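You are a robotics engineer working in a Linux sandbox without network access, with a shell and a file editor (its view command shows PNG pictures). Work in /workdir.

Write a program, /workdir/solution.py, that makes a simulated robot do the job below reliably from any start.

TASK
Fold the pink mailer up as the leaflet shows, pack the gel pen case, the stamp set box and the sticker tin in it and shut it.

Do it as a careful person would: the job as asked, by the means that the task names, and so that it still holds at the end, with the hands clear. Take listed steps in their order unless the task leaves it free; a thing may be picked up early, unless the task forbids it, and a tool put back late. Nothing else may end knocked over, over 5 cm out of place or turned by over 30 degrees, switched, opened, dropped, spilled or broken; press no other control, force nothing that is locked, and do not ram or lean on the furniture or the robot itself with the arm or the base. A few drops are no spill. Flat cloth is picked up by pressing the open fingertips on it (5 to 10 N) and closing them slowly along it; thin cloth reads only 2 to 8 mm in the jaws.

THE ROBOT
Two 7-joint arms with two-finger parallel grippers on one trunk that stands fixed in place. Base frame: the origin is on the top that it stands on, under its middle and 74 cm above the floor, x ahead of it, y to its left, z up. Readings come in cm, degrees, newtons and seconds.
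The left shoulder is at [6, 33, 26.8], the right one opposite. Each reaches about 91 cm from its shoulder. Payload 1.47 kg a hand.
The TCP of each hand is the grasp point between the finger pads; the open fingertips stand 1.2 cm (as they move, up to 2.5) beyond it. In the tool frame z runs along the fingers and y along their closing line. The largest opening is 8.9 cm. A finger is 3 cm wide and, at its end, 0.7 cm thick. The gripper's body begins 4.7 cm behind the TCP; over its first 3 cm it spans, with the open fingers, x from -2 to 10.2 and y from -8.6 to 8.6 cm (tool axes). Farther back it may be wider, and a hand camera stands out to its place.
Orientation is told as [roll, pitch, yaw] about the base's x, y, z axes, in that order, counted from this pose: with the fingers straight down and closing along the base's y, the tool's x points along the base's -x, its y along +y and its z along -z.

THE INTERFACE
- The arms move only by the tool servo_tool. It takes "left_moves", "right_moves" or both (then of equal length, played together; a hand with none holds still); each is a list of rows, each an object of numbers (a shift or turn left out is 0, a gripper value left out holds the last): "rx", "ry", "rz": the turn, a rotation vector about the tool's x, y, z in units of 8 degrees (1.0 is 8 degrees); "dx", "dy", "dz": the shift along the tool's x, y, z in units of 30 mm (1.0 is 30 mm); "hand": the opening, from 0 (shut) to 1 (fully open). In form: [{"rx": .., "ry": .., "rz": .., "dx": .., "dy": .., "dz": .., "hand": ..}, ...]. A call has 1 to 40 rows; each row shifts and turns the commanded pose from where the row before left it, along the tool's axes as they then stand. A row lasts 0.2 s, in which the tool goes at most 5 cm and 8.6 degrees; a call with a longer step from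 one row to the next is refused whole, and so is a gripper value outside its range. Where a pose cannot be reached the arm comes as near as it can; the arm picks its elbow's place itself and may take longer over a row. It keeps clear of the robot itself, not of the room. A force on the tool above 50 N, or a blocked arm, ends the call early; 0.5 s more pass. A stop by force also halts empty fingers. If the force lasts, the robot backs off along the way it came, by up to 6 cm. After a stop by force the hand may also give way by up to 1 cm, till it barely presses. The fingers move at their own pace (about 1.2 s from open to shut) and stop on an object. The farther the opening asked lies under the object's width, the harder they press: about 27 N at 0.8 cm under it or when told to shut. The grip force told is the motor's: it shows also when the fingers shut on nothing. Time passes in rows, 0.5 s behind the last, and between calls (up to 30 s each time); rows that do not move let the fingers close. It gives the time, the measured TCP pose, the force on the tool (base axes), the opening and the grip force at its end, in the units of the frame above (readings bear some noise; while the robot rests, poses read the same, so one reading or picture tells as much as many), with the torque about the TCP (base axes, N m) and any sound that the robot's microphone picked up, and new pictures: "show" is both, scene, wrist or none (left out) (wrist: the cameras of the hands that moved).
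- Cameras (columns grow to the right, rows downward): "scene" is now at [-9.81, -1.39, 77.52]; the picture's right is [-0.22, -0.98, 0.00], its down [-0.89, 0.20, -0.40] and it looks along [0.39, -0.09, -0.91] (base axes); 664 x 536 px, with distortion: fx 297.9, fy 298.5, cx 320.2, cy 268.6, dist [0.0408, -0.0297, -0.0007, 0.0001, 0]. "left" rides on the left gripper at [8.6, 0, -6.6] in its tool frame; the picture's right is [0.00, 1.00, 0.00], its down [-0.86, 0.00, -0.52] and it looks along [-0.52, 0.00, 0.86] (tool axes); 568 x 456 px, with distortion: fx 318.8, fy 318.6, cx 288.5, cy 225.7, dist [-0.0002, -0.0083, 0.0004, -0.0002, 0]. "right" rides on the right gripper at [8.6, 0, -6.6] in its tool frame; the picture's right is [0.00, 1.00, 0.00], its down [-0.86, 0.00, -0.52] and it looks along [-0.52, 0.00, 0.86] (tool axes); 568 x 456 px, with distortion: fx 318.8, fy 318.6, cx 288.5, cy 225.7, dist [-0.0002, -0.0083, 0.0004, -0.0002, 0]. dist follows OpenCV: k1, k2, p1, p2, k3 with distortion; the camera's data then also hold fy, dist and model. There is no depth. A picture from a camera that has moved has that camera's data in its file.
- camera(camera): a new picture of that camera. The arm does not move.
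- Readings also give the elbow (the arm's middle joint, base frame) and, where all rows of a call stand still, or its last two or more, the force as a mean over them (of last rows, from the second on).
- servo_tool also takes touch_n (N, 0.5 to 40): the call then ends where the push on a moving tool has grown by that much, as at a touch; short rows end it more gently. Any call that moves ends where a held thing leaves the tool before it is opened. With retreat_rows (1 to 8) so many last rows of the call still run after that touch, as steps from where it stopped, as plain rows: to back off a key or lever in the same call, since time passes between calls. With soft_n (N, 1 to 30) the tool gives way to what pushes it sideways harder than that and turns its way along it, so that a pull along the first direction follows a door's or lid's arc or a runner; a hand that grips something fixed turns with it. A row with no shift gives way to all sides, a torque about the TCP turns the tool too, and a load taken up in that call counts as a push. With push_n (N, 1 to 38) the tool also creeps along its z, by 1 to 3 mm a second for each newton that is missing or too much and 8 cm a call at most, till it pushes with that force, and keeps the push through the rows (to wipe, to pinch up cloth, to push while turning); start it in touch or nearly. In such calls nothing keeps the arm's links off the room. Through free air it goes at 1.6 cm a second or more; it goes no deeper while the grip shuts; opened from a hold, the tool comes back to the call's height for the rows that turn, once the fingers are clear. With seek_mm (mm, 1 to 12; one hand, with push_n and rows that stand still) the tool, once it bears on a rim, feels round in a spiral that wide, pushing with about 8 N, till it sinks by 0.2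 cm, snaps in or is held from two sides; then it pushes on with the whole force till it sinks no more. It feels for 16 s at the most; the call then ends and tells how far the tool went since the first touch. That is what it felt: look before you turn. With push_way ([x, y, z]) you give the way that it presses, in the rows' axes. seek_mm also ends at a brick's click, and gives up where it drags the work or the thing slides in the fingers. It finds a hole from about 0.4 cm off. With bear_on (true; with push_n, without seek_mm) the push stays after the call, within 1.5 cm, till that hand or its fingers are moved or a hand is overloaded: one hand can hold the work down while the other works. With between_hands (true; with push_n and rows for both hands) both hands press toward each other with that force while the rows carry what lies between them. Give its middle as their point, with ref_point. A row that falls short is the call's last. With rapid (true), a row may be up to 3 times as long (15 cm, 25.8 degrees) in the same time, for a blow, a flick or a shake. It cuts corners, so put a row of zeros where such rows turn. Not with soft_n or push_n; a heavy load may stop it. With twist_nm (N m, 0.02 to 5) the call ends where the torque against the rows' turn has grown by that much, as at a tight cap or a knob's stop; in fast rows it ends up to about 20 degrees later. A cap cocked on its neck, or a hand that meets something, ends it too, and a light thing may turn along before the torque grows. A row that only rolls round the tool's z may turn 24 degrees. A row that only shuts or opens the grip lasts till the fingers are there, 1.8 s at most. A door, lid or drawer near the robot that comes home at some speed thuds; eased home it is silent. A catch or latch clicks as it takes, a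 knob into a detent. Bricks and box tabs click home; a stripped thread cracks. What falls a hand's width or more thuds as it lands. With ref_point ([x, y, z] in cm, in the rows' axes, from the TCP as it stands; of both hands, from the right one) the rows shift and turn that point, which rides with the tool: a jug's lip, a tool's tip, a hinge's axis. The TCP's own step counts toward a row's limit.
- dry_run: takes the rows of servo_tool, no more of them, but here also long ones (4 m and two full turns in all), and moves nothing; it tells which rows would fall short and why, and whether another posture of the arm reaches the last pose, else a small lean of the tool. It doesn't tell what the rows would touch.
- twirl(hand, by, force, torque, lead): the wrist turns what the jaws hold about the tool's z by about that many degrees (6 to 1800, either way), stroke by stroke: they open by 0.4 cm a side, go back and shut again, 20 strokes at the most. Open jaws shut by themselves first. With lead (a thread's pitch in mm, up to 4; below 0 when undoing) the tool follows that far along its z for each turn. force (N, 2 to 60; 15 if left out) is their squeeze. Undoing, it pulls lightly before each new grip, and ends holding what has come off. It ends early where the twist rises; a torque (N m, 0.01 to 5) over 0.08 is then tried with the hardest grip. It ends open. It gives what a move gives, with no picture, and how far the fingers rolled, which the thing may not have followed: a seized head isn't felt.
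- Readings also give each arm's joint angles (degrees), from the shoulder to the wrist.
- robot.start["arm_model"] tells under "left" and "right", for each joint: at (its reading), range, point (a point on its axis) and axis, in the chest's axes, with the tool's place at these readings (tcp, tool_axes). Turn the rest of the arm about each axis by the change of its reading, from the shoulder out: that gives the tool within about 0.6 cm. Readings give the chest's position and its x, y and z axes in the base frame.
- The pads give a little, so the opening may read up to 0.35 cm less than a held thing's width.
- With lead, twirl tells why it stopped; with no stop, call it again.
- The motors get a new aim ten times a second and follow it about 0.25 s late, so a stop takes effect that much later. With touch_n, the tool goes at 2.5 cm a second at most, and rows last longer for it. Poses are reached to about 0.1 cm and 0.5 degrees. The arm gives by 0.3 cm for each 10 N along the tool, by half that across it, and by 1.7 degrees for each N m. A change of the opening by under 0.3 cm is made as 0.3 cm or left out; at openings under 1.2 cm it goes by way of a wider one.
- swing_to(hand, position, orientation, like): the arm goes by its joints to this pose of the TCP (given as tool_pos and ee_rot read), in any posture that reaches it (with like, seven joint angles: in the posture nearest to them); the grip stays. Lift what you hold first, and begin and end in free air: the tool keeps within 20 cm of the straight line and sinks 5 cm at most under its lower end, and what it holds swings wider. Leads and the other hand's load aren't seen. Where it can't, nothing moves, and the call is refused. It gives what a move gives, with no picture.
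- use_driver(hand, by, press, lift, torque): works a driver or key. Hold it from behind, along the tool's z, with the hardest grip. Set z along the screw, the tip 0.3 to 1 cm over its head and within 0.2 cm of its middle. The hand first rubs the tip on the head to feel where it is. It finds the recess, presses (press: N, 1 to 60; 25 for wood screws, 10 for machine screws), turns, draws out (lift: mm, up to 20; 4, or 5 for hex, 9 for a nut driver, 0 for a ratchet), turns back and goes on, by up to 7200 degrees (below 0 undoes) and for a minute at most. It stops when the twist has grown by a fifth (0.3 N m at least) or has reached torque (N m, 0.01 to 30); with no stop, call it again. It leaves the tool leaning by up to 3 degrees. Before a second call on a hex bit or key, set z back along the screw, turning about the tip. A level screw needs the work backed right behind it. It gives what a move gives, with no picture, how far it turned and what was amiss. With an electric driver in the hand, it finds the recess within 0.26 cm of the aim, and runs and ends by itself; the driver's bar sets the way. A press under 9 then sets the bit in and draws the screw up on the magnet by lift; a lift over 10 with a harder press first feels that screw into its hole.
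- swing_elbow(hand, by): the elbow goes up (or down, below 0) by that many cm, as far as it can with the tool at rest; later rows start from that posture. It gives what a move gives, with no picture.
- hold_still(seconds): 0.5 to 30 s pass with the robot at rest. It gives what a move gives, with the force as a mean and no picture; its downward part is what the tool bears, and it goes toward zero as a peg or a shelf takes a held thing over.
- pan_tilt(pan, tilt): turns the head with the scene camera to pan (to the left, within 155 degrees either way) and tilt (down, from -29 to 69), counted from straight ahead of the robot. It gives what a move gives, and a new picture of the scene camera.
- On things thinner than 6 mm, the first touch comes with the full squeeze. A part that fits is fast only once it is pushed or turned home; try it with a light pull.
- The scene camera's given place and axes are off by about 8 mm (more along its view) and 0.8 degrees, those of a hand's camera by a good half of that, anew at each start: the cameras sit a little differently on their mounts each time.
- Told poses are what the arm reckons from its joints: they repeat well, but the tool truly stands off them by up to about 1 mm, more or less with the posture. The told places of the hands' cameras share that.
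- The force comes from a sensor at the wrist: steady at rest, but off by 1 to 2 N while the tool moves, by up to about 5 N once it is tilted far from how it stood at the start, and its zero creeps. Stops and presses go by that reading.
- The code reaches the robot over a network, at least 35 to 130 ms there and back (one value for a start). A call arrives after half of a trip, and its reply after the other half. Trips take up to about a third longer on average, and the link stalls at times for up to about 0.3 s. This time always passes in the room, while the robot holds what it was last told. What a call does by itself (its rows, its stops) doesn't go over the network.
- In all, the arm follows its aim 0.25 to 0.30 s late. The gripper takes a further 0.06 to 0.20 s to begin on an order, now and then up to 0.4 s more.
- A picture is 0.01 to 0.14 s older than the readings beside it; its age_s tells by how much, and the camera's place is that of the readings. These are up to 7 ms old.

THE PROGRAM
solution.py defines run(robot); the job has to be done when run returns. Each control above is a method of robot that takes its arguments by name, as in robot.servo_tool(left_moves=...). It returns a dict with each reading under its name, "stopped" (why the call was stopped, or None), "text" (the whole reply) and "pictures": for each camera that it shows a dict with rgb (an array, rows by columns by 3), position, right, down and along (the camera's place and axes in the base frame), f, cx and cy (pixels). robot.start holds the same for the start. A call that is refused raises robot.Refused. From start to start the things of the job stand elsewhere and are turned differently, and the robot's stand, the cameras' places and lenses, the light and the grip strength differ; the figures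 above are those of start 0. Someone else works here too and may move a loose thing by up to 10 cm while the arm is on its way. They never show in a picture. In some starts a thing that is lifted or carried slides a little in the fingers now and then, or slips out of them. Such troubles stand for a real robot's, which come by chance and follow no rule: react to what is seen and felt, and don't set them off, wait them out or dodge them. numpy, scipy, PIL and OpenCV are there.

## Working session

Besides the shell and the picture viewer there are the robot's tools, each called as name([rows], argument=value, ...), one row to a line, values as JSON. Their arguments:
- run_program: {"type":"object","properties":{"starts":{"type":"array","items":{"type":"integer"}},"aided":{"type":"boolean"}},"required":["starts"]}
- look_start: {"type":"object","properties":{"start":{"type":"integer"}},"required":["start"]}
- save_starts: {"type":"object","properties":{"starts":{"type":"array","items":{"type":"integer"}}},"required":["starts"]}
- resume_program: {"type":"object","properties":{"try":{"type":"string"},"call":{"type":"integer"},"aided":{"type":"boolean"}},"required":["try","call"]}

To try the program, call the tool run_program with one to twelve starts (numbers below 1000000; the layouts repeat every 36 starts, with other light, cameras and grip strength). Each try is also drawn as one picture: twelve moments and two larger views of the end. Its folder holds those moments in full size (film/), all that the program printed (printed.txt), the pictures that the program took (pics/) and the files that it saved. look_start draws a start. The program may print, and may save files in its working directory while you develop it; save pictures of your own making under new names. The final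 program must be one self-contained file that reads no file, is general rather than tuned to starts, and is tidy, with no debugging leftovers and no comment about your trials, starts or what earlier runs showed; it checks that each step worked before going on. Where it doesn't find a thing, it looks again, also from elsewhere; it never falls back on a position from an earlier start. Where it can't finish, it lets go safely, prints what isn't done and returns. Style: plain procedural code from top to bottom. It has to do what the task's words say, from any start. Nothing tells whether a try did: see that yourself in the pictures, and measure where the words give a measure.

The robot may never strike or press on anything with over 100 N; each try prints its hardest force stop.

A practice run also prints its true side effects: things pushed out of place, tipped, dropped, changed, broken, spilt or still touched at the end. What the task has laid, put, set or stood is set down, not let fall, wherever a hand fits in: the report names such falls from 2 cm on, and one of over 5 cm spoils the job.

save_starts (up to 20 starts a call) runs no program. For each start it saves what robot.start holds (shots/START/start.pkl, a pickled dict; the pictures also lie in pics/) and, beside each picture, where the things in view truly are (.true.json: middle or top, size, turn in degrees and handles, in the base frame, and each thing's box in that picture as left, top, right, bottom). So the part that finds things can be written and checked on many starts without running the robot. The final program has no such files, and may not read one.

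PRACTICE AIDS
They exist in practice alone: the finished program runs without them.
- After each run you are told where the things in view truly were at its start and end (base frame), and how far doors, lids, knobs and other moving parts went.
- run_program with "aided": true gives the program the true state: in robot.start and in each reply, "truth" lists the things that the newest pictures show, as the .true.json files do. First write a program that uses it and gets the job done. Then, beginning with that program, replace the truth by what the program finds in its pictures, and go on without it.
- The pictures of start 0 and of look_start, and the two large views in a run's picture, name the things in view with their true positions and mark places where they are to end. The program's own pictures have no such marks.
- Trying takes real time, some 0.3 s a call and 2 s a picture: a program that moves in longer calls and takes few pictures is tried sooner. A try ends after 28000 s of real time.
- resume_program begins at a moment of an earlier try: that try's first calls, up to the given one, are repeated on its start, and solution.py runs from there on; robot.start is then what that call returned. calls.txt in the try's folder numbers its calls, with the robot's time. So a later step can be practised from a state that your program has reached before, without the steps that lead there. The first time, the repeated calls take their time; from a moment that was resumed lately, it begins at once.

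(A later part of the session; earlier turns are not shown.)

```bash
cd /workdir/src; sed -n 1,420p g_steps.py
```

```text
# ---------------------------------------------------------------- finding things

def in_place(hand, way):
    return placed(STATE['box'], sided(hand, way))


def follow(hand, way, step=3.0, swivel=8.0):
    way = in_place(hand, way)
    if not move(hand, way, step, swivel) and pose_gap(measured(hand), way[-1][0]) > 1.5:
        raise Trouble(f'the {hand} hand could not go its way')


def lay_down(hand, G):
    """Lowers the mailer onto the table, which it meets early if it has slid in the fingers."""
    move(hand, in_place(hand, [(G, 0.0)]), 0.5, 3.0, touch_n=14)


def go_to(hand, way, height=0.0):
    """Brings a hand through free air to a waypoint by the mailer."""
    if not travel(hand, eased(hand, in_place(hand, way)[0]), height):
        raise Trouble(f'the {hand} hand could not get to its place')


def raised(waypoint, height):
    return shift(z=height) @ waypoint[0], waypoint[1]


def survey():
    """Looks over the table from above until the blank and the things to pack are found."""
    move_hands({hand: [(aim(hand)[0], 0.0)] for hand in HANDS})
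    pictures, fits = [], {name: (0.0, None) for name in ITEMS}
    for x, y, z, lean, enough in ((38, 36, 45, 15, 2.0), (46, 36, 45, 38, 0.42), (36, 20, 32, 15, 0.42), (30, 58, 45, 15, 0.38), (52, 20, 45, 30, 0.3)):
        for hand in HANDS:
            waypoint = sided(hand, [fingers_at([x, y, z], tool_axes(Z * cos(lean) - X * sin(lean), X))])[0]
            if len(pictures) < 2 and swing(hand, waypoint) or travel(hand, waypoint):
                pictures.append(take_picture(hand))
                for name in ITEMS:
                    fits[name] = max(fits[name], find_item(pictures[-1], name, MAP_CORNER, MAP_SIZE, 0.4), key=lambda fit: fit[0])
        note('survey', [round(float(fit), 2) for fit, _ in fits.values()])
        B = find_blank(pictures) if all(fit > enough for fit, _ in fits.values()) else None
        if B is not None:
            STATE['items'] = {name: I for name, (_, I) in fits.items()}
            STATE['box'] = fit_mailer(pictures, B, {})[0]
            map_room(pictures[:4], STATE['box'])
            return
    raise Trouble('the blank or one of the things to pack is not to be seen')


def look(hand, loose=(), picture=None):
    """Updates the mailer's pose and its loose creases from a hand's camera. Tells whether it was seen well."""
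    picture = picture or take_picture(hand)
    B, folds, rough = STATE['box'], STATE['folds'], not STATE['mount'][hand].any()
    fits = [fit_mailer([picture], B, folds, loose, rough)]
    if fits[0][3] < 0.75:
        guesses = [(B, dict(folds, **{name: folds.get(name, 0) + change})) for name in loose[:1] for change in (-45, -30, -15, 15, 30)]
        fits += [fit_mailer([picture], *guess, loose, rough) for guess in guesses + [(search_mailer(picture, B, folds), folds)]]
    B, folds, _, share = max(fits, key=lambda fit: fit[3] + 0.1 * (fit is fits[0]))
    STATE['share'] = share  # dev
    if share > 0.5:
        STATE['box'], STATE['folds'] = B, folds
    return share > 0.5


def look_flat(hand, picture=None):
    """Looks at the blank, whose front wall may have kept a bend."""
    return look(hand, tuple(STATE['folds']), picture)


def sticks_out(picture, angles):
    """Whether a picture shows pink where the mailer would reach with some creases at these angles, but should not.
    Parts of the picture with other things behind them do not count."""
    wanted, other = (silhouette(picture, STATE['box'], dict(STATE['folds'], **changes)) for changes in ({}, angles))
    for z in (0, 2, 4):
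        for pixel in project(picture, plane(MAP_CORNER, MAP_SIZE, 1.0, z)[STATE['room']['tall'] < 1]):
            cv2.circle(wanted, tuple(int(c) for c in pixel), 5, 1, -1)
    region = (other > 0) & (cv2.dilate(wanted, np.ones((11, 11))) == 0) & (picture['free'] > 0)
    note('  sticks out', region.sum(), np.sum(picture['pink'][region] > 0.2))
    return np.sum(picture['pink'][region] > 0.2) > 0.35 * max(region.sum(), 200)


def within_reach(hand, views):
    """Those views of the mailer that an arm can reach, in the base frame."""
    views = [eased(hand, view) for view in in_place(hand, views)]
    return [view for view in views if leeway(hand, np.eye(4)[None], [view])[0] > -1]


def check(hand, loose=()):
    """Looks at the mailer from the side, and from above if that shows too little."""
    for view in within_reach(hand, LOOKOUTS):
        if travel(hand, view):
            untwist(hand)
            if look(hand, loose):
                return
    raise Trouble('the mailer is not to be seen as it should be')


def calibrate(lead):
    """Views the flat blank from two sides with each camera, to learn where it lies and how the cameras sit."""
    for _ in range(3):
        pictures, poses = [], []
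        for hand in (lead, OTHER[lead]):
            for view in within_reach(hand, LOOKOUTS)[:1]:
                travel(hand, view)
        for hand in (lead, OTHER[lead]):
            for view in within_reach(hand, OVERLOOKS)[:1] + within_reach(hand, LOOKOUTS)[:1]:
                if travel(hand, view):
                    untwist(hand)
                    picture = take_picture(hand)
                    if look_flat(hand, picture):
                        pictures.append(picture)
                        poses.append(STATE['box'])
        if len(poses) > 1 and max(pose_gap(B, poses[-1]) for B in poses) < 2.5:
            B, _, mounts, share = fit_mailer(pictures, STATE['box'], STATE['folds'], calibrate=True)
            note('calibrated', len(pictures), round(share, 2), {h: m.round(1) for h, m in mounts.items()})
            if share > 0.7:
                STATE['box'], STATE['mount'] = B, mounts
                return
    raise Trouble('the blank is not to be seen well enough')


# ---------------------------------------------------------------- folding the tray

def set_folds(**angles):
    STATE['folds'].update({name.replace('_', ' '): angle for name, angle in angles.items()})


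def feel_down(hand, push, depth, step):
    """Lowers a hand step by step, by a depth at most, until it bears on something with this force."""
    zero = force(hand)[2]
    for _ in range(int(depth / step)):
        nudge(hand, -step * Z)
        if force(hand)[2] - zero > push:
            return


def drag(limit):
    """Where the flat blank lies so near or so far that the arms' unease is over a limit, drags it by its floor for as long
    as that helps. Gives the hand that is to lead."""
    last = np.inf
    for _ in range(6):
        before = STATE['box']
        cost, lead = min((starting_unease(hand, before[None])[0], hand) for hand in HANDS)
        hand, spot = max(((hand, spot) for hand in HANDS for spot in ON_FLOOR), key=lambda choice: dragging_leeway(*choice))
        path = plan_drag(hand, spot)[:7] if limit < cost < last else []
        note('lead', lead, round(cost), [np.round([*B[:2, 3], yaw_of(B)]) for B in [STATE['box']] + path[-1:]], STATE.get('planned'))
        if len(path) < 2:
            break
        park(OTHER[hand])
        go_to(hand, [raised(spot, 20)])
        if look_flat(hand) and pose_gap(before, STATE['box']) < 3:
            follow(hand, [raised(spot, 0.6)])
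            press_down(hand, 11)
            G = inverse(before) @ aim(hand)[0]
            move(hand, [(B @ G, spot[1]) for B in path], 1.5)
            nudge(hand, 20 * Z)
            STATE['box'], limit, last = path[len(path) * 2 // 3], 3, cost
        if not look_flat(hand):
            check(hand, tuple(STATE['folds']))
    return lead


def lift_front(hand, y):
    """Raises the front wall by friction on its edge, gets a finger under it and pinches it. Tells whether it is held."""
    follow(hand, [pad(13.0, y, 1.0, 3), pad(12.9, y, 0.25, 3)])
    feel_down(hand, 2.5, 0.5, 0.12)
    for inward, down in ((1.0, 0.25), (0.35, 0.1)):
        nudge(hand, STATE['box'][:3, :3] @ [-inward, 0, -down], 0.2)
    arc = [pad(HALF_DEPTH + WALL * cos(a) - 0.9, y, (WALL - 0.5) * sin(a) - 0.25, 3) for a in (4, 10, 20, 30, 42)]
    for way, step in ((arc, 0.5), ([pad(13.5, y, 4, 3)] + lifting_way(y)[:-2], 3.0), (lifting_way(y)[-2:], 0.5)):
        if not move(hand, in_place(hand, way), step):
            return False
    return 0.15 < grip(hand, 0) < 0.6


def raise_front(lead, attempt):
    """One hand pins the floor while the other raises the front wall. Later attempts pin it in other ways."""
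    helper, before = OTHER[lead], STATE['box']
    costs = lifting_unease(lead, before[None])[:, 0]
    good = [k for k in np.argsort(costs) if costs[k] < costs.min() + 10]
    spot, y = lifting_choices()[good[attempt // 2 % len(good)]]
    note('  pin', good[attempt // 2 % len(good)], len(good), costs.min().round(), y)
    go_to(lead, [pad(13.4, y + 4, 13, 3)])
    go_to(helper, [raised(spot, 8)])
    if look_flat(lead) and pose_gap(before, STATE['box']) < 2:
        pinned = move(helper, in_place(helper, [raised(spot, 0.4)]), 2.0) and press_down(helper, 33, 0.035)
        held = pinned and look_flat(lead) and lift_front(lead, y)
        nudge(helper, 11 * Z)
        if held:
            set_folds(front=LIFTED)
            STATE['pinch'] = min(y + 5, 4)
            return True
        grip(lead, FULL)
        nudge(lead, 9 * Z)
        set_folds(front=15)
    go_to(helper, LOOKOUT)
    check(lead, tuple(STATE['folds']))
    return False


def holding(hand, least=0.15):
    if opening(hand) < least:
        raise Slip(f'the mailer has slipped from the {hand} hand')


def slide(lead, lying):
    """Slides the mailer by its front wall to a good place for the next stage; the other hand goes along above it.
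    A side wall that is to pass over the items' board is tilted up meanwhile."""
    helper = OTHER[lead]
    path = plan_slide(lead, lying)
    note('plan', lying[-1], len(path), [np.round([*B[:2, 3], yaw_of(B)]) for B in path[-1:]], STATE['planned'])
    if path:
        go_to(helper, LOOKOUT)
        G, points = inverse(STATE['box']) @ aim(lead)[0], lying_points(lying)
        over = points[room('low', carried(np.array(path), points)).min(0) < 0.5]
        side = np.sign(over[:, 1].sum()) * (lying == WALLED)
        tilt = shift(z=0.4 * abs(side)) @ about([0, -side * HALF_WIDTH, 0], X, 3.5 * side)
        note('  tilt', side)
        poses = [B @ tilt for B in [STATE['box']] + path] + path[-1:] if side else path
        move_hands({lead: [(B @ G, 0.0) for B in poses], helper: [eased(helper, placed(B, sided(helper, LOOKOUT))[0]) for B in poses]}, 2.2, 6.0)
        STATE['box'] = measured(lead) @ inverse(G)
        STATE['box'] = flat_pose(*STATE['box'][:2, 3], yaw_of(STATE['box']))
        holding(lead)
    return bool(path)


def own_grip(hand):
    """The pose that a hand holds in the mailer's frame, as the left hand's."""
    return sided(hand, [(inverse(STATE['box']) @ aim(hand)[0], 0.0)])[0][0]


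def pin_back(hand):
    """Pins the back wall in the first way that the arm can reach. Gives that waypoint."""
    for k in np.argsort(tipping_unease(OTHER[hand], STATE['box'][None])[:, 0]):
        spot = tipping_choices()[k]
        way = in_place(hand, [raised(spot, height) for height in (12, 3, 0.4)])
        note('  pin back', k)
        if travel(hand, eased(hand, way[0])) and move(hand, way[1:]) and press_down(hand, 15):
            return spot
        nudge(hand, max(14 - measured(hand)[2, 3], 0) * Z)
        go_to(hand, LOOKOUT)
    raise Trouble('the back wall could not be pinned')


def tip_floor(lead):
    """Tips the floor over the pinned back wall, so far that the crease keeps most of a right angle, and lays it down again."""
    helper, G, zero = OTHER[lead], own_grip(lead), force(lead)[2]
    spot = pin_back(helper)
    follow(lead, [(tipped(a) @ G, 0.0) for a in np.linspace(0, 105, 12)[1:]])
    # Once the helper has gone, only the pressure on the floor keeps the back wall from sliding.
    sunk = 0.0
    while sunk < 0.7 and force(lead)[2] - zero < 11:
        sunk += 0.12
        nudge(lead, -0.12 * Z)
    follow(helper, [(shift(-0.5, 0.5, 1.7) @ spot[0], 0.0), (shift(-4, 15, 20) @ spot[0], 0.0)])
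    go_to(helper, pokes([(4, 21, 24)], 25))
    for angles in ((110, 115), (120, 125), (130, 134, 138)):
        note('  tip', angles[0], round(sunk, 2), force(lead).round())
        if not move(lead, in_place(lead, [(shift(z=-sunk * (138 - a) / 33) @ tipped(a) @ G, 0.0) for a in angles])) or force(lead)[2] - zero > 30:
            break
    else:
        wait(10)
    follow(lead, [(tipped(a) @ G, 0.0) for a in np.linspace(angles[0], 8, 13)[1:]])
    lay_down(lead, G)


def raise_back(lead):
    helper = OTHER[lead]
    follow(lead, [(about([HALF_DEPTH, 0, CARD / 2], Y, STATE['folds']['front'] - 90) @ own_grip(lead), 0.0)], 1.0, 4.0)
    set_folds(front=90)
    check(helper)
    for _ in range(3):
        tip_floor(lead)
        set_folds(back=66)
        holding(lead)
        check(helper, ('back',))
        if STATE['folds']['back'] > 57:
            return
    raise Trouble('the back wall does not stay up')


def fold_ears(hand, up):
    """Folds the two ears on one side in, far enough to spring back to a right angle."""
    follow(hand, TO_FRONT_EAR + ear_way(1, 90, 3))
    wait(3)
    follow(hand, TO_BACK_EAR + ear_way(-1, min(STATE['folds']['back'] + 3, 90), up))
    wait(3)
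    follow(hand, FROM_BACK_EAR)
    set_folds(**{hand + ' front ear': 92, hand + ' back ear': 92})


def right_walls(hand, angle):
    """Presses two pinched ears down, so that their walls come up by an angle."""
    nudge(hand, lag(hand) * Z)
    zero = force(hand)[2]
    feel_down(hand, 4, 1.6, 0.2)
    goal = measured(hand)[2, 3] - 0.085 * angle
    for _ in range(24):
        over, push = measured(hand)[2, 3] - goal, force(hand)[2] - zero
        if over < 0.1 or push > 26:
            break
        # The ears slide at about 11 N but stick at first; what the arm has given beyond that comes as a jump.
        nudge(hand, -np.clip(over - 0.15 - max(push - 11, 0) / 14, 0.04, 0.3) * Z)
    note('  pressed', round(angle), round(force(hand)[2] - zero), round(measured(hand)[2, 3] - goal, 2), round(measured(hand)[2, 3] - 2.4, 2))
    nudge(hand, (lag(hand) - 0.05) * Z, 0.3)
    set_folds(back=88, front=88)


def take_ears(hand):
    """Pinches the two folded ears and takes the mailer over from the other hand. The front wall is first made to lean
    like the back wall; pressing the ears down then rights both."""
    follow(hand, RIGHTING_BACK)
    set_folds(back=79)
    check(hand, ('back', 'lid') if 'lid' in STATE['folds'] else ('back',))
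    other, angle = OTHER[hand], np.clip(STATE['folds']['back'], 77.5, 79.5)
    hinge = STATE['box'] @ about([HALF_DEPTH, 0, CARD / 2], Y, 90 - angle) @ inverse(STATE['box'])
    move(other, placed(hinge, [aim(other)]), 1.0, 4.0)
    follow(hand, [straddle(0, 9, 10, 4.0), straddle(0, 9, 2.0, 4.0)])
    follow(hand, [straddle(0, 9.1, 2.0, 1.0)], 0.5)
    grip(hand, 0)
    holding(hand)
    grip(other, 3)
    nudge(other, 8 * Z)
    right_walls(hand, 89 - angle)


def roll_side(hand):
    """Raises a side wall, rolls it over the ears and presses its tabs into the floor, while the other hand holds the far side."""
    other = OTHER[hand]
    G = own_grip(other)
    follow(hand, UNDER_SIDE[:1])
    follow(other, [(shift(z=1.5) @ about([0, HALF_WIDTH, 0], -X, 8) @ G, 0.0)], 1.0, 3.0)
    follow(hand, UNDER_SIDE[1:], 2.0)
    lay_down(other, G)
    follow(hand, SIDE_UP[:1], 2.0)
    set_folds(**{hand + ' outer': 25})
    picture = take_picture(hand)
    if any([sticks_out(picture, angles) for angles in ({hand + ' outer': 0}, {'front': 52})]) or opening(other) < 0.15:
        follow(hand, UNDER_SIDE[::-1], 2.0)
        set_folds(**{hand + ' outer': 0})
        raise Slip(f'the mailer keeps slipping from the {other} hand')
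    follow(hand, SIDE_UP[1:], 2.0)
    clicks = STATE['clicks']
    for push, way in ((24, SIDE_OVER), (36, SIDE_AGAIN), (36, SIDE_AGAIN)):
        follow(hand, way, 1.0)
        jammed = grip(hand, 0) > 1.3
        note('side', hand, 'width', opening(hand), 'clicks', STATE['clicks'] - clicks)
        nudge(hand, -0.3 * Z)
        grip(hand, 3)
        follow(hand, [straddle(0.5, 9.25, 9, 3)])
        if jammed:
            continue
        follow(hand, [straddle(0.5, 9.2, 8.7, 0)])
        grip(hand, 0)
        follow(hand, [straddle(0.5, 9.2, 7.6, 0)])
        press_down(hand, push)
        nudge(hand, (lag(hand) + 2) * Z)
        note('  clicks', STATE['clicks'] - clicks)
        if STATE['clicks'] >= clicks + 2:
            break
        # Ears that ride high keep the wall's top from closing; the other hand presses its side down too.
        feel_down(other, 6, 0.6, 0.2)
    if STATE['clicks'] == clicks:
        raise Trouble(f'the tabs of the {hand} side have not clicked home')
    set_folds(**{f'{hand} {name}': 90 for name in ('outer', 'top', 'inner', 'front ear', 'back ear')})


def pinch_side(hand):
    """Pinches a finished side wall."""
    follow(hand, [straddle(0.5, 9.25, 9.5, 3.5)])
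    grip(hand, 3.5)
    follow(hand, [straddle(0.5, 9.25, 2.3, 3.5)])
    follow(hand, [straddle(0.5, 9.25, 2.3, 1.3)], 0.5)
    grip(hand, 0)
    holding(hand, 0.6)


def bend_lid_back(hand):
    """Leaves the lid leaning back, to make room for a hand in the tray."""
    check(hand)
    follow(hand, bending_way())
    wait(3)
    follow(hand, bending_way()[3:4] + pokes([(0, 5, 14.5), (2, 16, 15)]))
    set_folds(lid=-21)
    check(hand, ('lid',))


def take_front(hand, y, angle=90):
    """Pinches the front wall, which stands at an angle, and brings it upright."""
    go_to(hand, [front_pinch(y, 10.5, 2.4, angle)])
    grip(hand, 2.4)
    follow(hand, [front_pinch(y, 3, 2.4, angle)])
    follow(hand, [front_pinch(y, angle=angle)])
    grip(hand, 0)
    holding(hand)
    follow(hand, [front_pinch(y, angle=a) for a in (*np.arange(angle, 90, 8), 90)], 1.0, 4.0)
    STATE['pinch'] = y
    set_folds(front=90)


def let_go(hand):
    grip(hand, 2.4)
    nudge(hand, 8 * Z)


def take_anew(lead):
    """Lets go of the mailer, looks how it lies and takes it by a finished side, or else by its front wall."""
    for hand in HANDS:
        if 0.15 < opening(hand) or measured(hand)[2, 3] < RIM:
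            let_go(hand)
        go_to(hand, LOOKOUT)
    if locked(lead):
        check(lead, ('lid',))
        pinch_side(lead)
    else:
        set_folds(front=52, back=min(STATE['folds'].get('back', 0), 72))
        check(lead, ('back', 'front'))
        take_front(lead, 4, STATE['folds']['front'])


def locked(hand):
```

```bash
cd /workdir/src; sed -n 420,810p g_steps.py
```

```text
def locked(hand):
    return STATE['folds'].get(hand + ' inner') == 90


def fold_walls(lead):
    """Does what is still to be done to the walls, while the leading hand holds the front wall or its finished side."""
    helper = OTHER[lead]
    if helper + ' back ear' not in STATE['folds']:
        if STATE['folds'].get('back', 0) < 57:
            slide(lead, FLAT)
            raise_back(lead)
        if slide(lead, WALLED):
            check(helper, ('back',))
        fold_ears(helper, 1.5)
    if not locked(lead):
        take_ears(helper)
        bend_lid_back(lead)
        if lead + ' back ear' not in STATE['folds']:
            fold_ears(lead, 1.8)
        check(lead, ('lid', 'back'))
        if STATE['folds']['back'] < 85.5:
            right_walls(helper, min(88 - STATE['folds']['back'], 6))
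        roll_side(lead)
        pinch_side(lead)
        grip(helper, 3)
        follow(helper, [straddle(0, 9.25, 10, 3)])
    check(helper, ('lid',))
    roll_side(helper)


def fold_tray():
    """Folds the blank into an open tray. Gives the hand that has led."""
    for attempt in range(6):
        lead = drag(3 if attempt else 12)
        calibrate(lead)
        if raise_front(lead, attempt):
            break
    else:
        raise Trouble('the front wall could not be raised')
    for attempt in range(5):
        try:
            if attempt:
                take_anew(lead)
            fold_walls(lead)
            break
        except Slip as why:
            note('SLIP', why)
            if attempt == 4:
                raise
    set_folds(front=89, back=89)
    check(OTHER[lead], ('lid',))
    let_go(lead)
    STATE['pinch'] = 4.0
    if plan_slide(lead, FORMED):
        take_front(lead, 4)
        slide(lead, FORMED)
        let_go(lead)
        check(OTHER[lead], ('lid',))
    return lead


# ---------------------------------------------------------------- packing

OVER_RIM, OVER_LID = 10.0, 29.0


def lid_gap(way, load):
    """How far a hand keeps from the lid on a way, with a load of this length in its fingers."""
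    points = rim_points(STATE['box'], STATE['folds'])[:, 0]
    points = points[points[:, 2] > RIM + 1]
    gaps = []
    for T, width in way:
        balls = np.vstack([hand_balls(width), [(x * max(load / 2 - 1.5, 0), 0, 1.5, 2.8 * bool(load)) for x in (-1, 0, 1)]])
        gaps.append(np.min(np.linalg.norm(apply(T, balls[:, :3])[:, None] - points, axis=-1) - balls[:, 3:]))
    return min(gaps)


def cross(hand, waypoint, load=0.0):
    """Takes a hand to a waypoint, by the side of the mailer or else over its lid."""
    here, B = aim(hand), STATE['box']
    ends = apply(inverse(B), [here[0][:3, 3], waypoint[0][:3, 3]])
    inner = np.argmin(np.linalg.norm(ends[:, :2], axis=1))
    T, width = (here, waypoint)[inner]
    asides = [[eased(hand, (B @ shift(x, y * np.sign(ends[1 - inner, 1])) @ inverse(B) @ T, width))] for x, y in ((1, 20), (3, 27))]
    for stops in [[]] + asides:
        way = sum((round_shoulder(hand, a, b) for a, b in zip([here] + stops, stops + [waypoint])), [])
        rows = split_into_rows({hand: way}, 2.0, 10.0)[hand]
        clear = lid_gap(rows, load) > min(3.0, lid_gap([here, waypoint], load) - 0.5)
        if clear and stretch(hand, np.array([T for T, _ in rows])).min() > UPRIGHT_SHORTEST:
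            note('  cross low', len(stops), round(lid_gap(rows, load), 1))
            if move(hand, way, 3.5, 8.4, carrying=bool(load)) or STATE['reply']['stopped']:
                return not STATE['reply']['stopped']
            break
    note('  cross high')
    return travel(hand, waypoint, OVER_LID, 3.5, bool(load))


def park(hand):
    """Puts a hand out to its side, where it leaves the table to the other one."""
    waypoint = sided(hand, [fingers_at([38, 66, 32], tool_axes(Z, X))])[0]
    if pose_gap(aim(hand)[0], waypoint[0]) > 1 and not travel(hand, waypoint, OVER_LID):
        raise Trouble(f'the {hand} hand could not get out of the way')


def spot_item(picture, name, reach=14.0):
    """Updates an item's pose from a picture, if it shows near its last place. Gives how far off it was, or None."""
    last = STATE['items'][name]
    margin, base = reach + 9, last[2, 3]
    fit, I = find_item(picture, name, last[:2, 3] - margin, (2 * margin,) * 2, 0.3, base)
    if fit > 0.3:
        fit, I = find_item(picture, name, I[:2, 3] - 10, (20, 20), 0.1, base, yaw_of(I) + np.arange(-6, 7))
    STATE['fit'] = fit  # dev
    if fit < 0.45:
        note('  item not seen', round(fit, 2))
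        return None
    STATE['items'][name] = I = I @ flat_pose(0, 0, 180 * (last[:3, 0] @ I[:3, 0] < 0))
    check_item(name, I, pose_gap(last, I))  # dev
    return pose_gap(last, I)


def rate_grasps(I, target):
    """For each hand and each grasp on an item, the room that the arm has, there and at the target."""
    rooms = {}
    for hand in HANDS:
        taking = grasp_leeway(hand, I[None])[:, 0]
        putting = grasp_leeway(hand, np.array([target, target @ flat_pose(0, 0, 180)])).max(1)
        rooms.update({(hand, k): min(a, b) + 0.01 * (a + b) - 0.6 * (k // 2) for k, (a, b) in enumerate(zip(taking, putting))})
    return rooms


def free_spot(name, wide, wanted):
    """How far along an item from the wanted place the open fingers miss the other items; and the side away from those."""
    length, width, _ = ITEMS[name][0]
    spots = np.array(sorted(np.linspace(-1, 1, 121) * (length / 2 + 0.7), key=lambda spot: abs(spot - wanted)))
    fingers = [(x, s * y, 0) for x in np.linspace(-1.5, 1.5, 7) for y in (width / 2, wide / 2 + 0.7) for s in (1, -1)]
    gaps, away = np.full(len(spots), 0.35), 0.0
    for other, I in STATE['items'].items():
        if other != name and not inside(other):
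            T = inverse(I) @ STATE['items'][name]
            gap = (np.abs(apply(T, spots[:, None, None] * X + fingers)[..., :2]) - np.array(ITEMS[other][0][:2]) / 2).max(2).min(1)
            away = -np.sign(inverse(T)[1, 3]) if gap[0] < gaps[0] else away
            gaps = np.minimum(gaps, gap)
    return spots[np.argmax(gaps)] - wanted, away


def spot_items(hand, name):
    """Updates the poses of an item and of those that lie near it. Gives how far off its own was, or None."""
    picture = take_picture(hand)
    for other, I in list(STATE['items'].items()):
        if other != name and not inside(other) and np.linalg.norm((I - STATE['items'][name])[:2, 3]) < 20:
            spot_item(picture, other)
    return spot_item(picture, name)


def pick(hand, name, G):
    """Looks at an item on the way down to it, grips it and lifts it. Gives the hand's pose in its frame, or None.
    An item that lies against another is only drawn aside by its end."""
    width = ITEMS[name][0][1]
    wide, along = width + (1.0 if inside(name) else 2.2), 0.0

    def over(height, gap=wide):
        T = STATE['items'][name] @ shift(along) @ G
        return eased(hand, fingers_at(T[:3, 3] + height * Z, T[:3, :3], gap))

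    if not cross(hand, over(13)):
        return None
    off = spot_items(hand, name)
    if off is None:
        seek_item(hand, name)
    if off is None or off > 4 or not move(hand, [over(4)]):
        return None
    off = spot_items(hand, name)
    along, away = free_spot(name, wide, G[0, 3])
    note('  free spot', round(along, 1), away)
    if off is not None and off < 3 and move(hand, [over(3), over(2)]):
        # In the tray, the hand gets all the way down past the walls only as it closes.
        if move(hand, [over(0.6 * inside(name))], 1.0) and lag(hand) < 0.5:
            move(hand, [over(lag(hand) + 0.1 if lag(hand) > 0.1 else 0.1 * inside(name), width)], 0.5)
            if abs(grip(hand, 0) - width) < 0.45:
                held = inverse(STATE['items'][name]) @ aim(hand)[0]
                if abs(along) > 1.5:
                    nudge(hand, 2.2 * away * STATE['items'][name][:3, 1] + 0.1 * Z, 0.6)
                    STATE['items'][name] = STATE['items'][name] @ shift(y=2.2 * away)
                elif nudge(hand, (OVER_RIM - STATE['items'][name][2, 3]) * Z, 2.0, carrying=True):
                    return held
    note('  pick failed', force(hand).round())
    grip(hand, wide)
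    nudge(hand, 10 * Z)
    return None


def seek_item(hand, name):
    """Looks for an item from higher up, round its last place and then over the whole table."""
    last = STATE['items'][name]
    for x, y in (last[:2, 3], (34, 25 * SIDE[hand]), (40, 0), (25, 55 * SIDE[hand])):
        if travel(hand, eased(hand, fingers_at([x + 5, y, 36], tool_axes(Z, X))), OVER_LID):
            fit, I = find_item(take_picture(hand), name, MAP_CORNER, MAP_SIZE, 0.4, 0.0)
            if fit > 0.36:
                STATE['items'][name] = I
                return
    raise Trouble(f'the {name} is not to be seen')


def inside(name):
    x, y, _ = apply(inverse(STATE['box']), STATE['items'][name][:3, 3])
    return abs(x) < HALF_DEPTH - 1.5 and abs(y) < HALF_WIDTH - 3


def packed(name):
    """Whether an item lies in the tray, clear of where the lid's wings and its tuck flap will go."""
    x, y, _ = np.abs(apply(inverse(STATE['box']) @ STATE['items'][name], [(*p, 0) for p in oblong(*ITEMS[name][0][:2])])).T
    return x.max() < 4.4 and y.max() < 7.2


def put(hand, name, held, level):
    """Carries an item to the tray, sets it down and looks at the two. The deeper the hand goes, the farther it keeps from the lid."""
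    length, width, _ = ITEMS[name][0]

    def over(height, aside=0.0):
        return eased(hand, (shift(z=height) @ there @ held @ shift(aside), aim(hand)[1]))

    for _ in range(3):
        places = [STATE['box'] @ flat_pose(1.2 - 0.3 * level, 0, yaw, level) for yaw in (90, -90)]
        there = max(places, key=lambda F: leeway(hand, F[None], [(held, 0)])[0])
        down = cross(hand, over(OVER_RIM - level), length + 2 * abs(held[0, 3])) and move(hand, [over(2.5)], 2.0, carrying=True, touch_n=12)
        down = down and move(hand, [over(0.25)], 1.0, carrying=True)
        note('  put', down, opening(hand), force(hand).round())
        if down or opening(hand) < width - 0.6 or 'left the tool' in (STATE['reply']['stopped'] or ''):
            break
        nudge(hand, (OVER_LID - measured(hand)[2, 3]) * Z, carrying=True)
        look(hand, ('lid',))
    else:
        raise Trouble(f'the {name} does not go into the tray')
    STATE['items'][name] = flat_pose(*(measured(hand) @ inverse(held))[:2, 3], yaw_of(there), level * down)
    grip(hand, width + 0.8)
    nudge(hand, max(12 - measured(hand)[2, 3], 3) * Z)
    cross(hand, over(19, 3))
    picture = take_picture(hand)
    if not look(hand, (), picture):
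        check(hand, ('lid',))
    if spot_item(picture, name) is None:
        seek_item(hand, name)
    note('  in box', np.round([*(inverse(STATE['box']) @ STATE['items'][name])[:2, 3], yaw_of(inverse(STATE['box']) @ STATE['items'][name]) % 180], 1))


def pack_item(name, level):
    """Picks an item and puts it into the tray until it lies there well. A grasp that fails loses favour."""
    failed = []
    for _ in range(8):
        before = STATE['items'][name]
        rooms = rate_grasps(before, STATE['box'] @ flat_pose(0, 0, 90, level))
        hand, k = max(rooms, key=lambda choice: rooms[choice] - 1.5 * failed.count(choice))
        note('  with', hand, k, round(rooms[hand, k], 1))
        park(OTHER[hand])
        untwist(hand)
        held = pick(hand, name, GRASPS[k])
        if held is not None:
            put(hand, name, held, level)
        elif pose_gap(before, STATE['items'][name]) < 2:
            failed.append((hand, k))
            park(hand)
        if packed(name):
            return
    raise Trouble(f'the {name} could not be packed')


def pack():
    level = CARD
    for name in ITEMS:
        pack_item(name, level)
        level += ITEMS[name][0][2]


# ---------------------------------------------------------------- shutting

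def fold_wing(hand):
    for _ in range(3):
        check(hand, ('lid',))
        sweep, out = wing_way(STATE['folds']['lid'])
        follow(hand, sweep)
        wait(4)
        follow(hand, out + pokes([(0, 21, 17)], 42) + WING_VIEW)
        set_folds(**{hand + ' wing': 97})
        if not sticks_out(take_picture(hand), {hand + ' wing': 25}):
            return
    raise Trouble(f'the {hand} wing of the lid does not stay folded')


def hold_by_rim(hand, push):
    go_to(hand, [on_rim(13, 12)])
    grip(hand, FULL)
    follow(hand, [on_rim(9.1, 9), on_rim(9.1, 7.7)])
    if not press_down(hand, push):
        raise Trouble('the tray could not be held down')


def pressing(hand):
    return force(hand)[2] > 9


def tuck_flap(hand):
    """Pushes the lid down, bends its flap and leads that behind the front wall. Tells whether the tray has stayed in place."""
    start = STATE['folds']['lid']
    follow(hand, behind_lid(start))
    follow(hand, edges([lid_spot(a, 9.5) for a in (*np.arange(start, 80, 15), 80, 89)], 6, 1, 0), 2.0)
    wait(6)
    follow(hand, edges([lid_spot(84, 9.5)], 6, 1, 0) + edges([(8.9, 8.0)]) + TUCK_BEND[:-2], 1.0)
    if pressing(OTHER[hand]):
        follow(hand, TUCK_BEND[-2:], 1.0)
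        wait(2)
    follow(hand, TUCK_ROUND, 2.0)
    if pressing(OTHER[hand]):
        follow(hand, TUCK_IN, 1.0)
        follow(hand, edges([(7, 8), (7, 14)]))
    return pressing(OTHER[hand])


def press_lid(hand):
    """Presses the lid home and tells whether it stays there."""
    follow(hand, edges([(4, 15)], 2, 1, 0))
    follow(hand, LID_HOME, 1.0)
    wait(6)
    nudge(hand, 8 * Z)
    set_folds(lid=90, tuck=90)
    follow(hand, LID_VIEW)
    picture = take_picture(hand)
    return look(hand, (), picture) and not any(sticks_out(picture, angles) for angles in ({'lid': 55, 'tuck': 50}, {'lid': 74}))


def shut(lead):
    helper = OTHER[lead]
    for hand in HANDS:
        go_to(hand, LOOKOUT, 24)
    check(lead, ('lid',))
    take_front(lead, 2)
    fold_wing(helper)
    hold_by_rim(helper, 26)
    let_go(lead)
    fold_wing(lead)
    loose = ('lid',)
    for _ in range(4):
        follow(helper, [on_rim(9.6, 9), on_rim(13, 12)])
        check(lead, loose)
        hold_by_rim(helper, 33)
        try:
            if (STATE['folds'].get('tuck', 0) > 80 or tuck_flap(lead)) and press_lid(lead):
                return
        except Trouble:
            note('TROUBLE caught')
            nudge(lead, 8 * Z)
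        set_folds(lid=55, tuck=40)
        loose = ('tuck', 'lid')
    raise Trouble('the lid does not stay shut')


def stand_clear():
    """Sets down what a hand still carries, lets go and raises both hands."""
    for hand in HANDS:
        take_measured_aim(hand)
        if aim(hand)[1] == 0 and opening(hand) > 3:
            nudge(hand, -measured(hand)[2, 3] * Z, 1.0, touch_n=6)
        if aim(hand)[1] == 0 and opening(hand) > 0.15:
            grip(hand, min(opening(hand) + 2.5, FULL))
    for hand in HANDS:
        nudge(hand, max(24 - measured(hand)[2, 3], 0) * Z)


def begin(robot):
    STATE.update(robot=robot, reply=robot.start, clicks=0, folds={}, items={}, pinch=4.0, mount={hand: np.zeros(6) for hand in HANDS})
    STATE['aim'] = {hand: (measured(hand), opening(hand)) for hand in HANDS}
    load_arms(robot.start)


def run(robot):
    begin(robot)
    to_do = ['folding the mailer', 'packing it', 'shutting it']
    try:
        survey()
        lead = fold_tray()
        to_do.pop(0)
        pack()
        to_do.pop(0)
        shut(lead)
        print('Done: the mailer is folded, packed and shut.')
    except (Trouble, robot.Refused) as why:
        note('TROUBLE', why)
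        print(f'Not done: {", ".join(to_do)}; {why}.')
    stand_clear()
```

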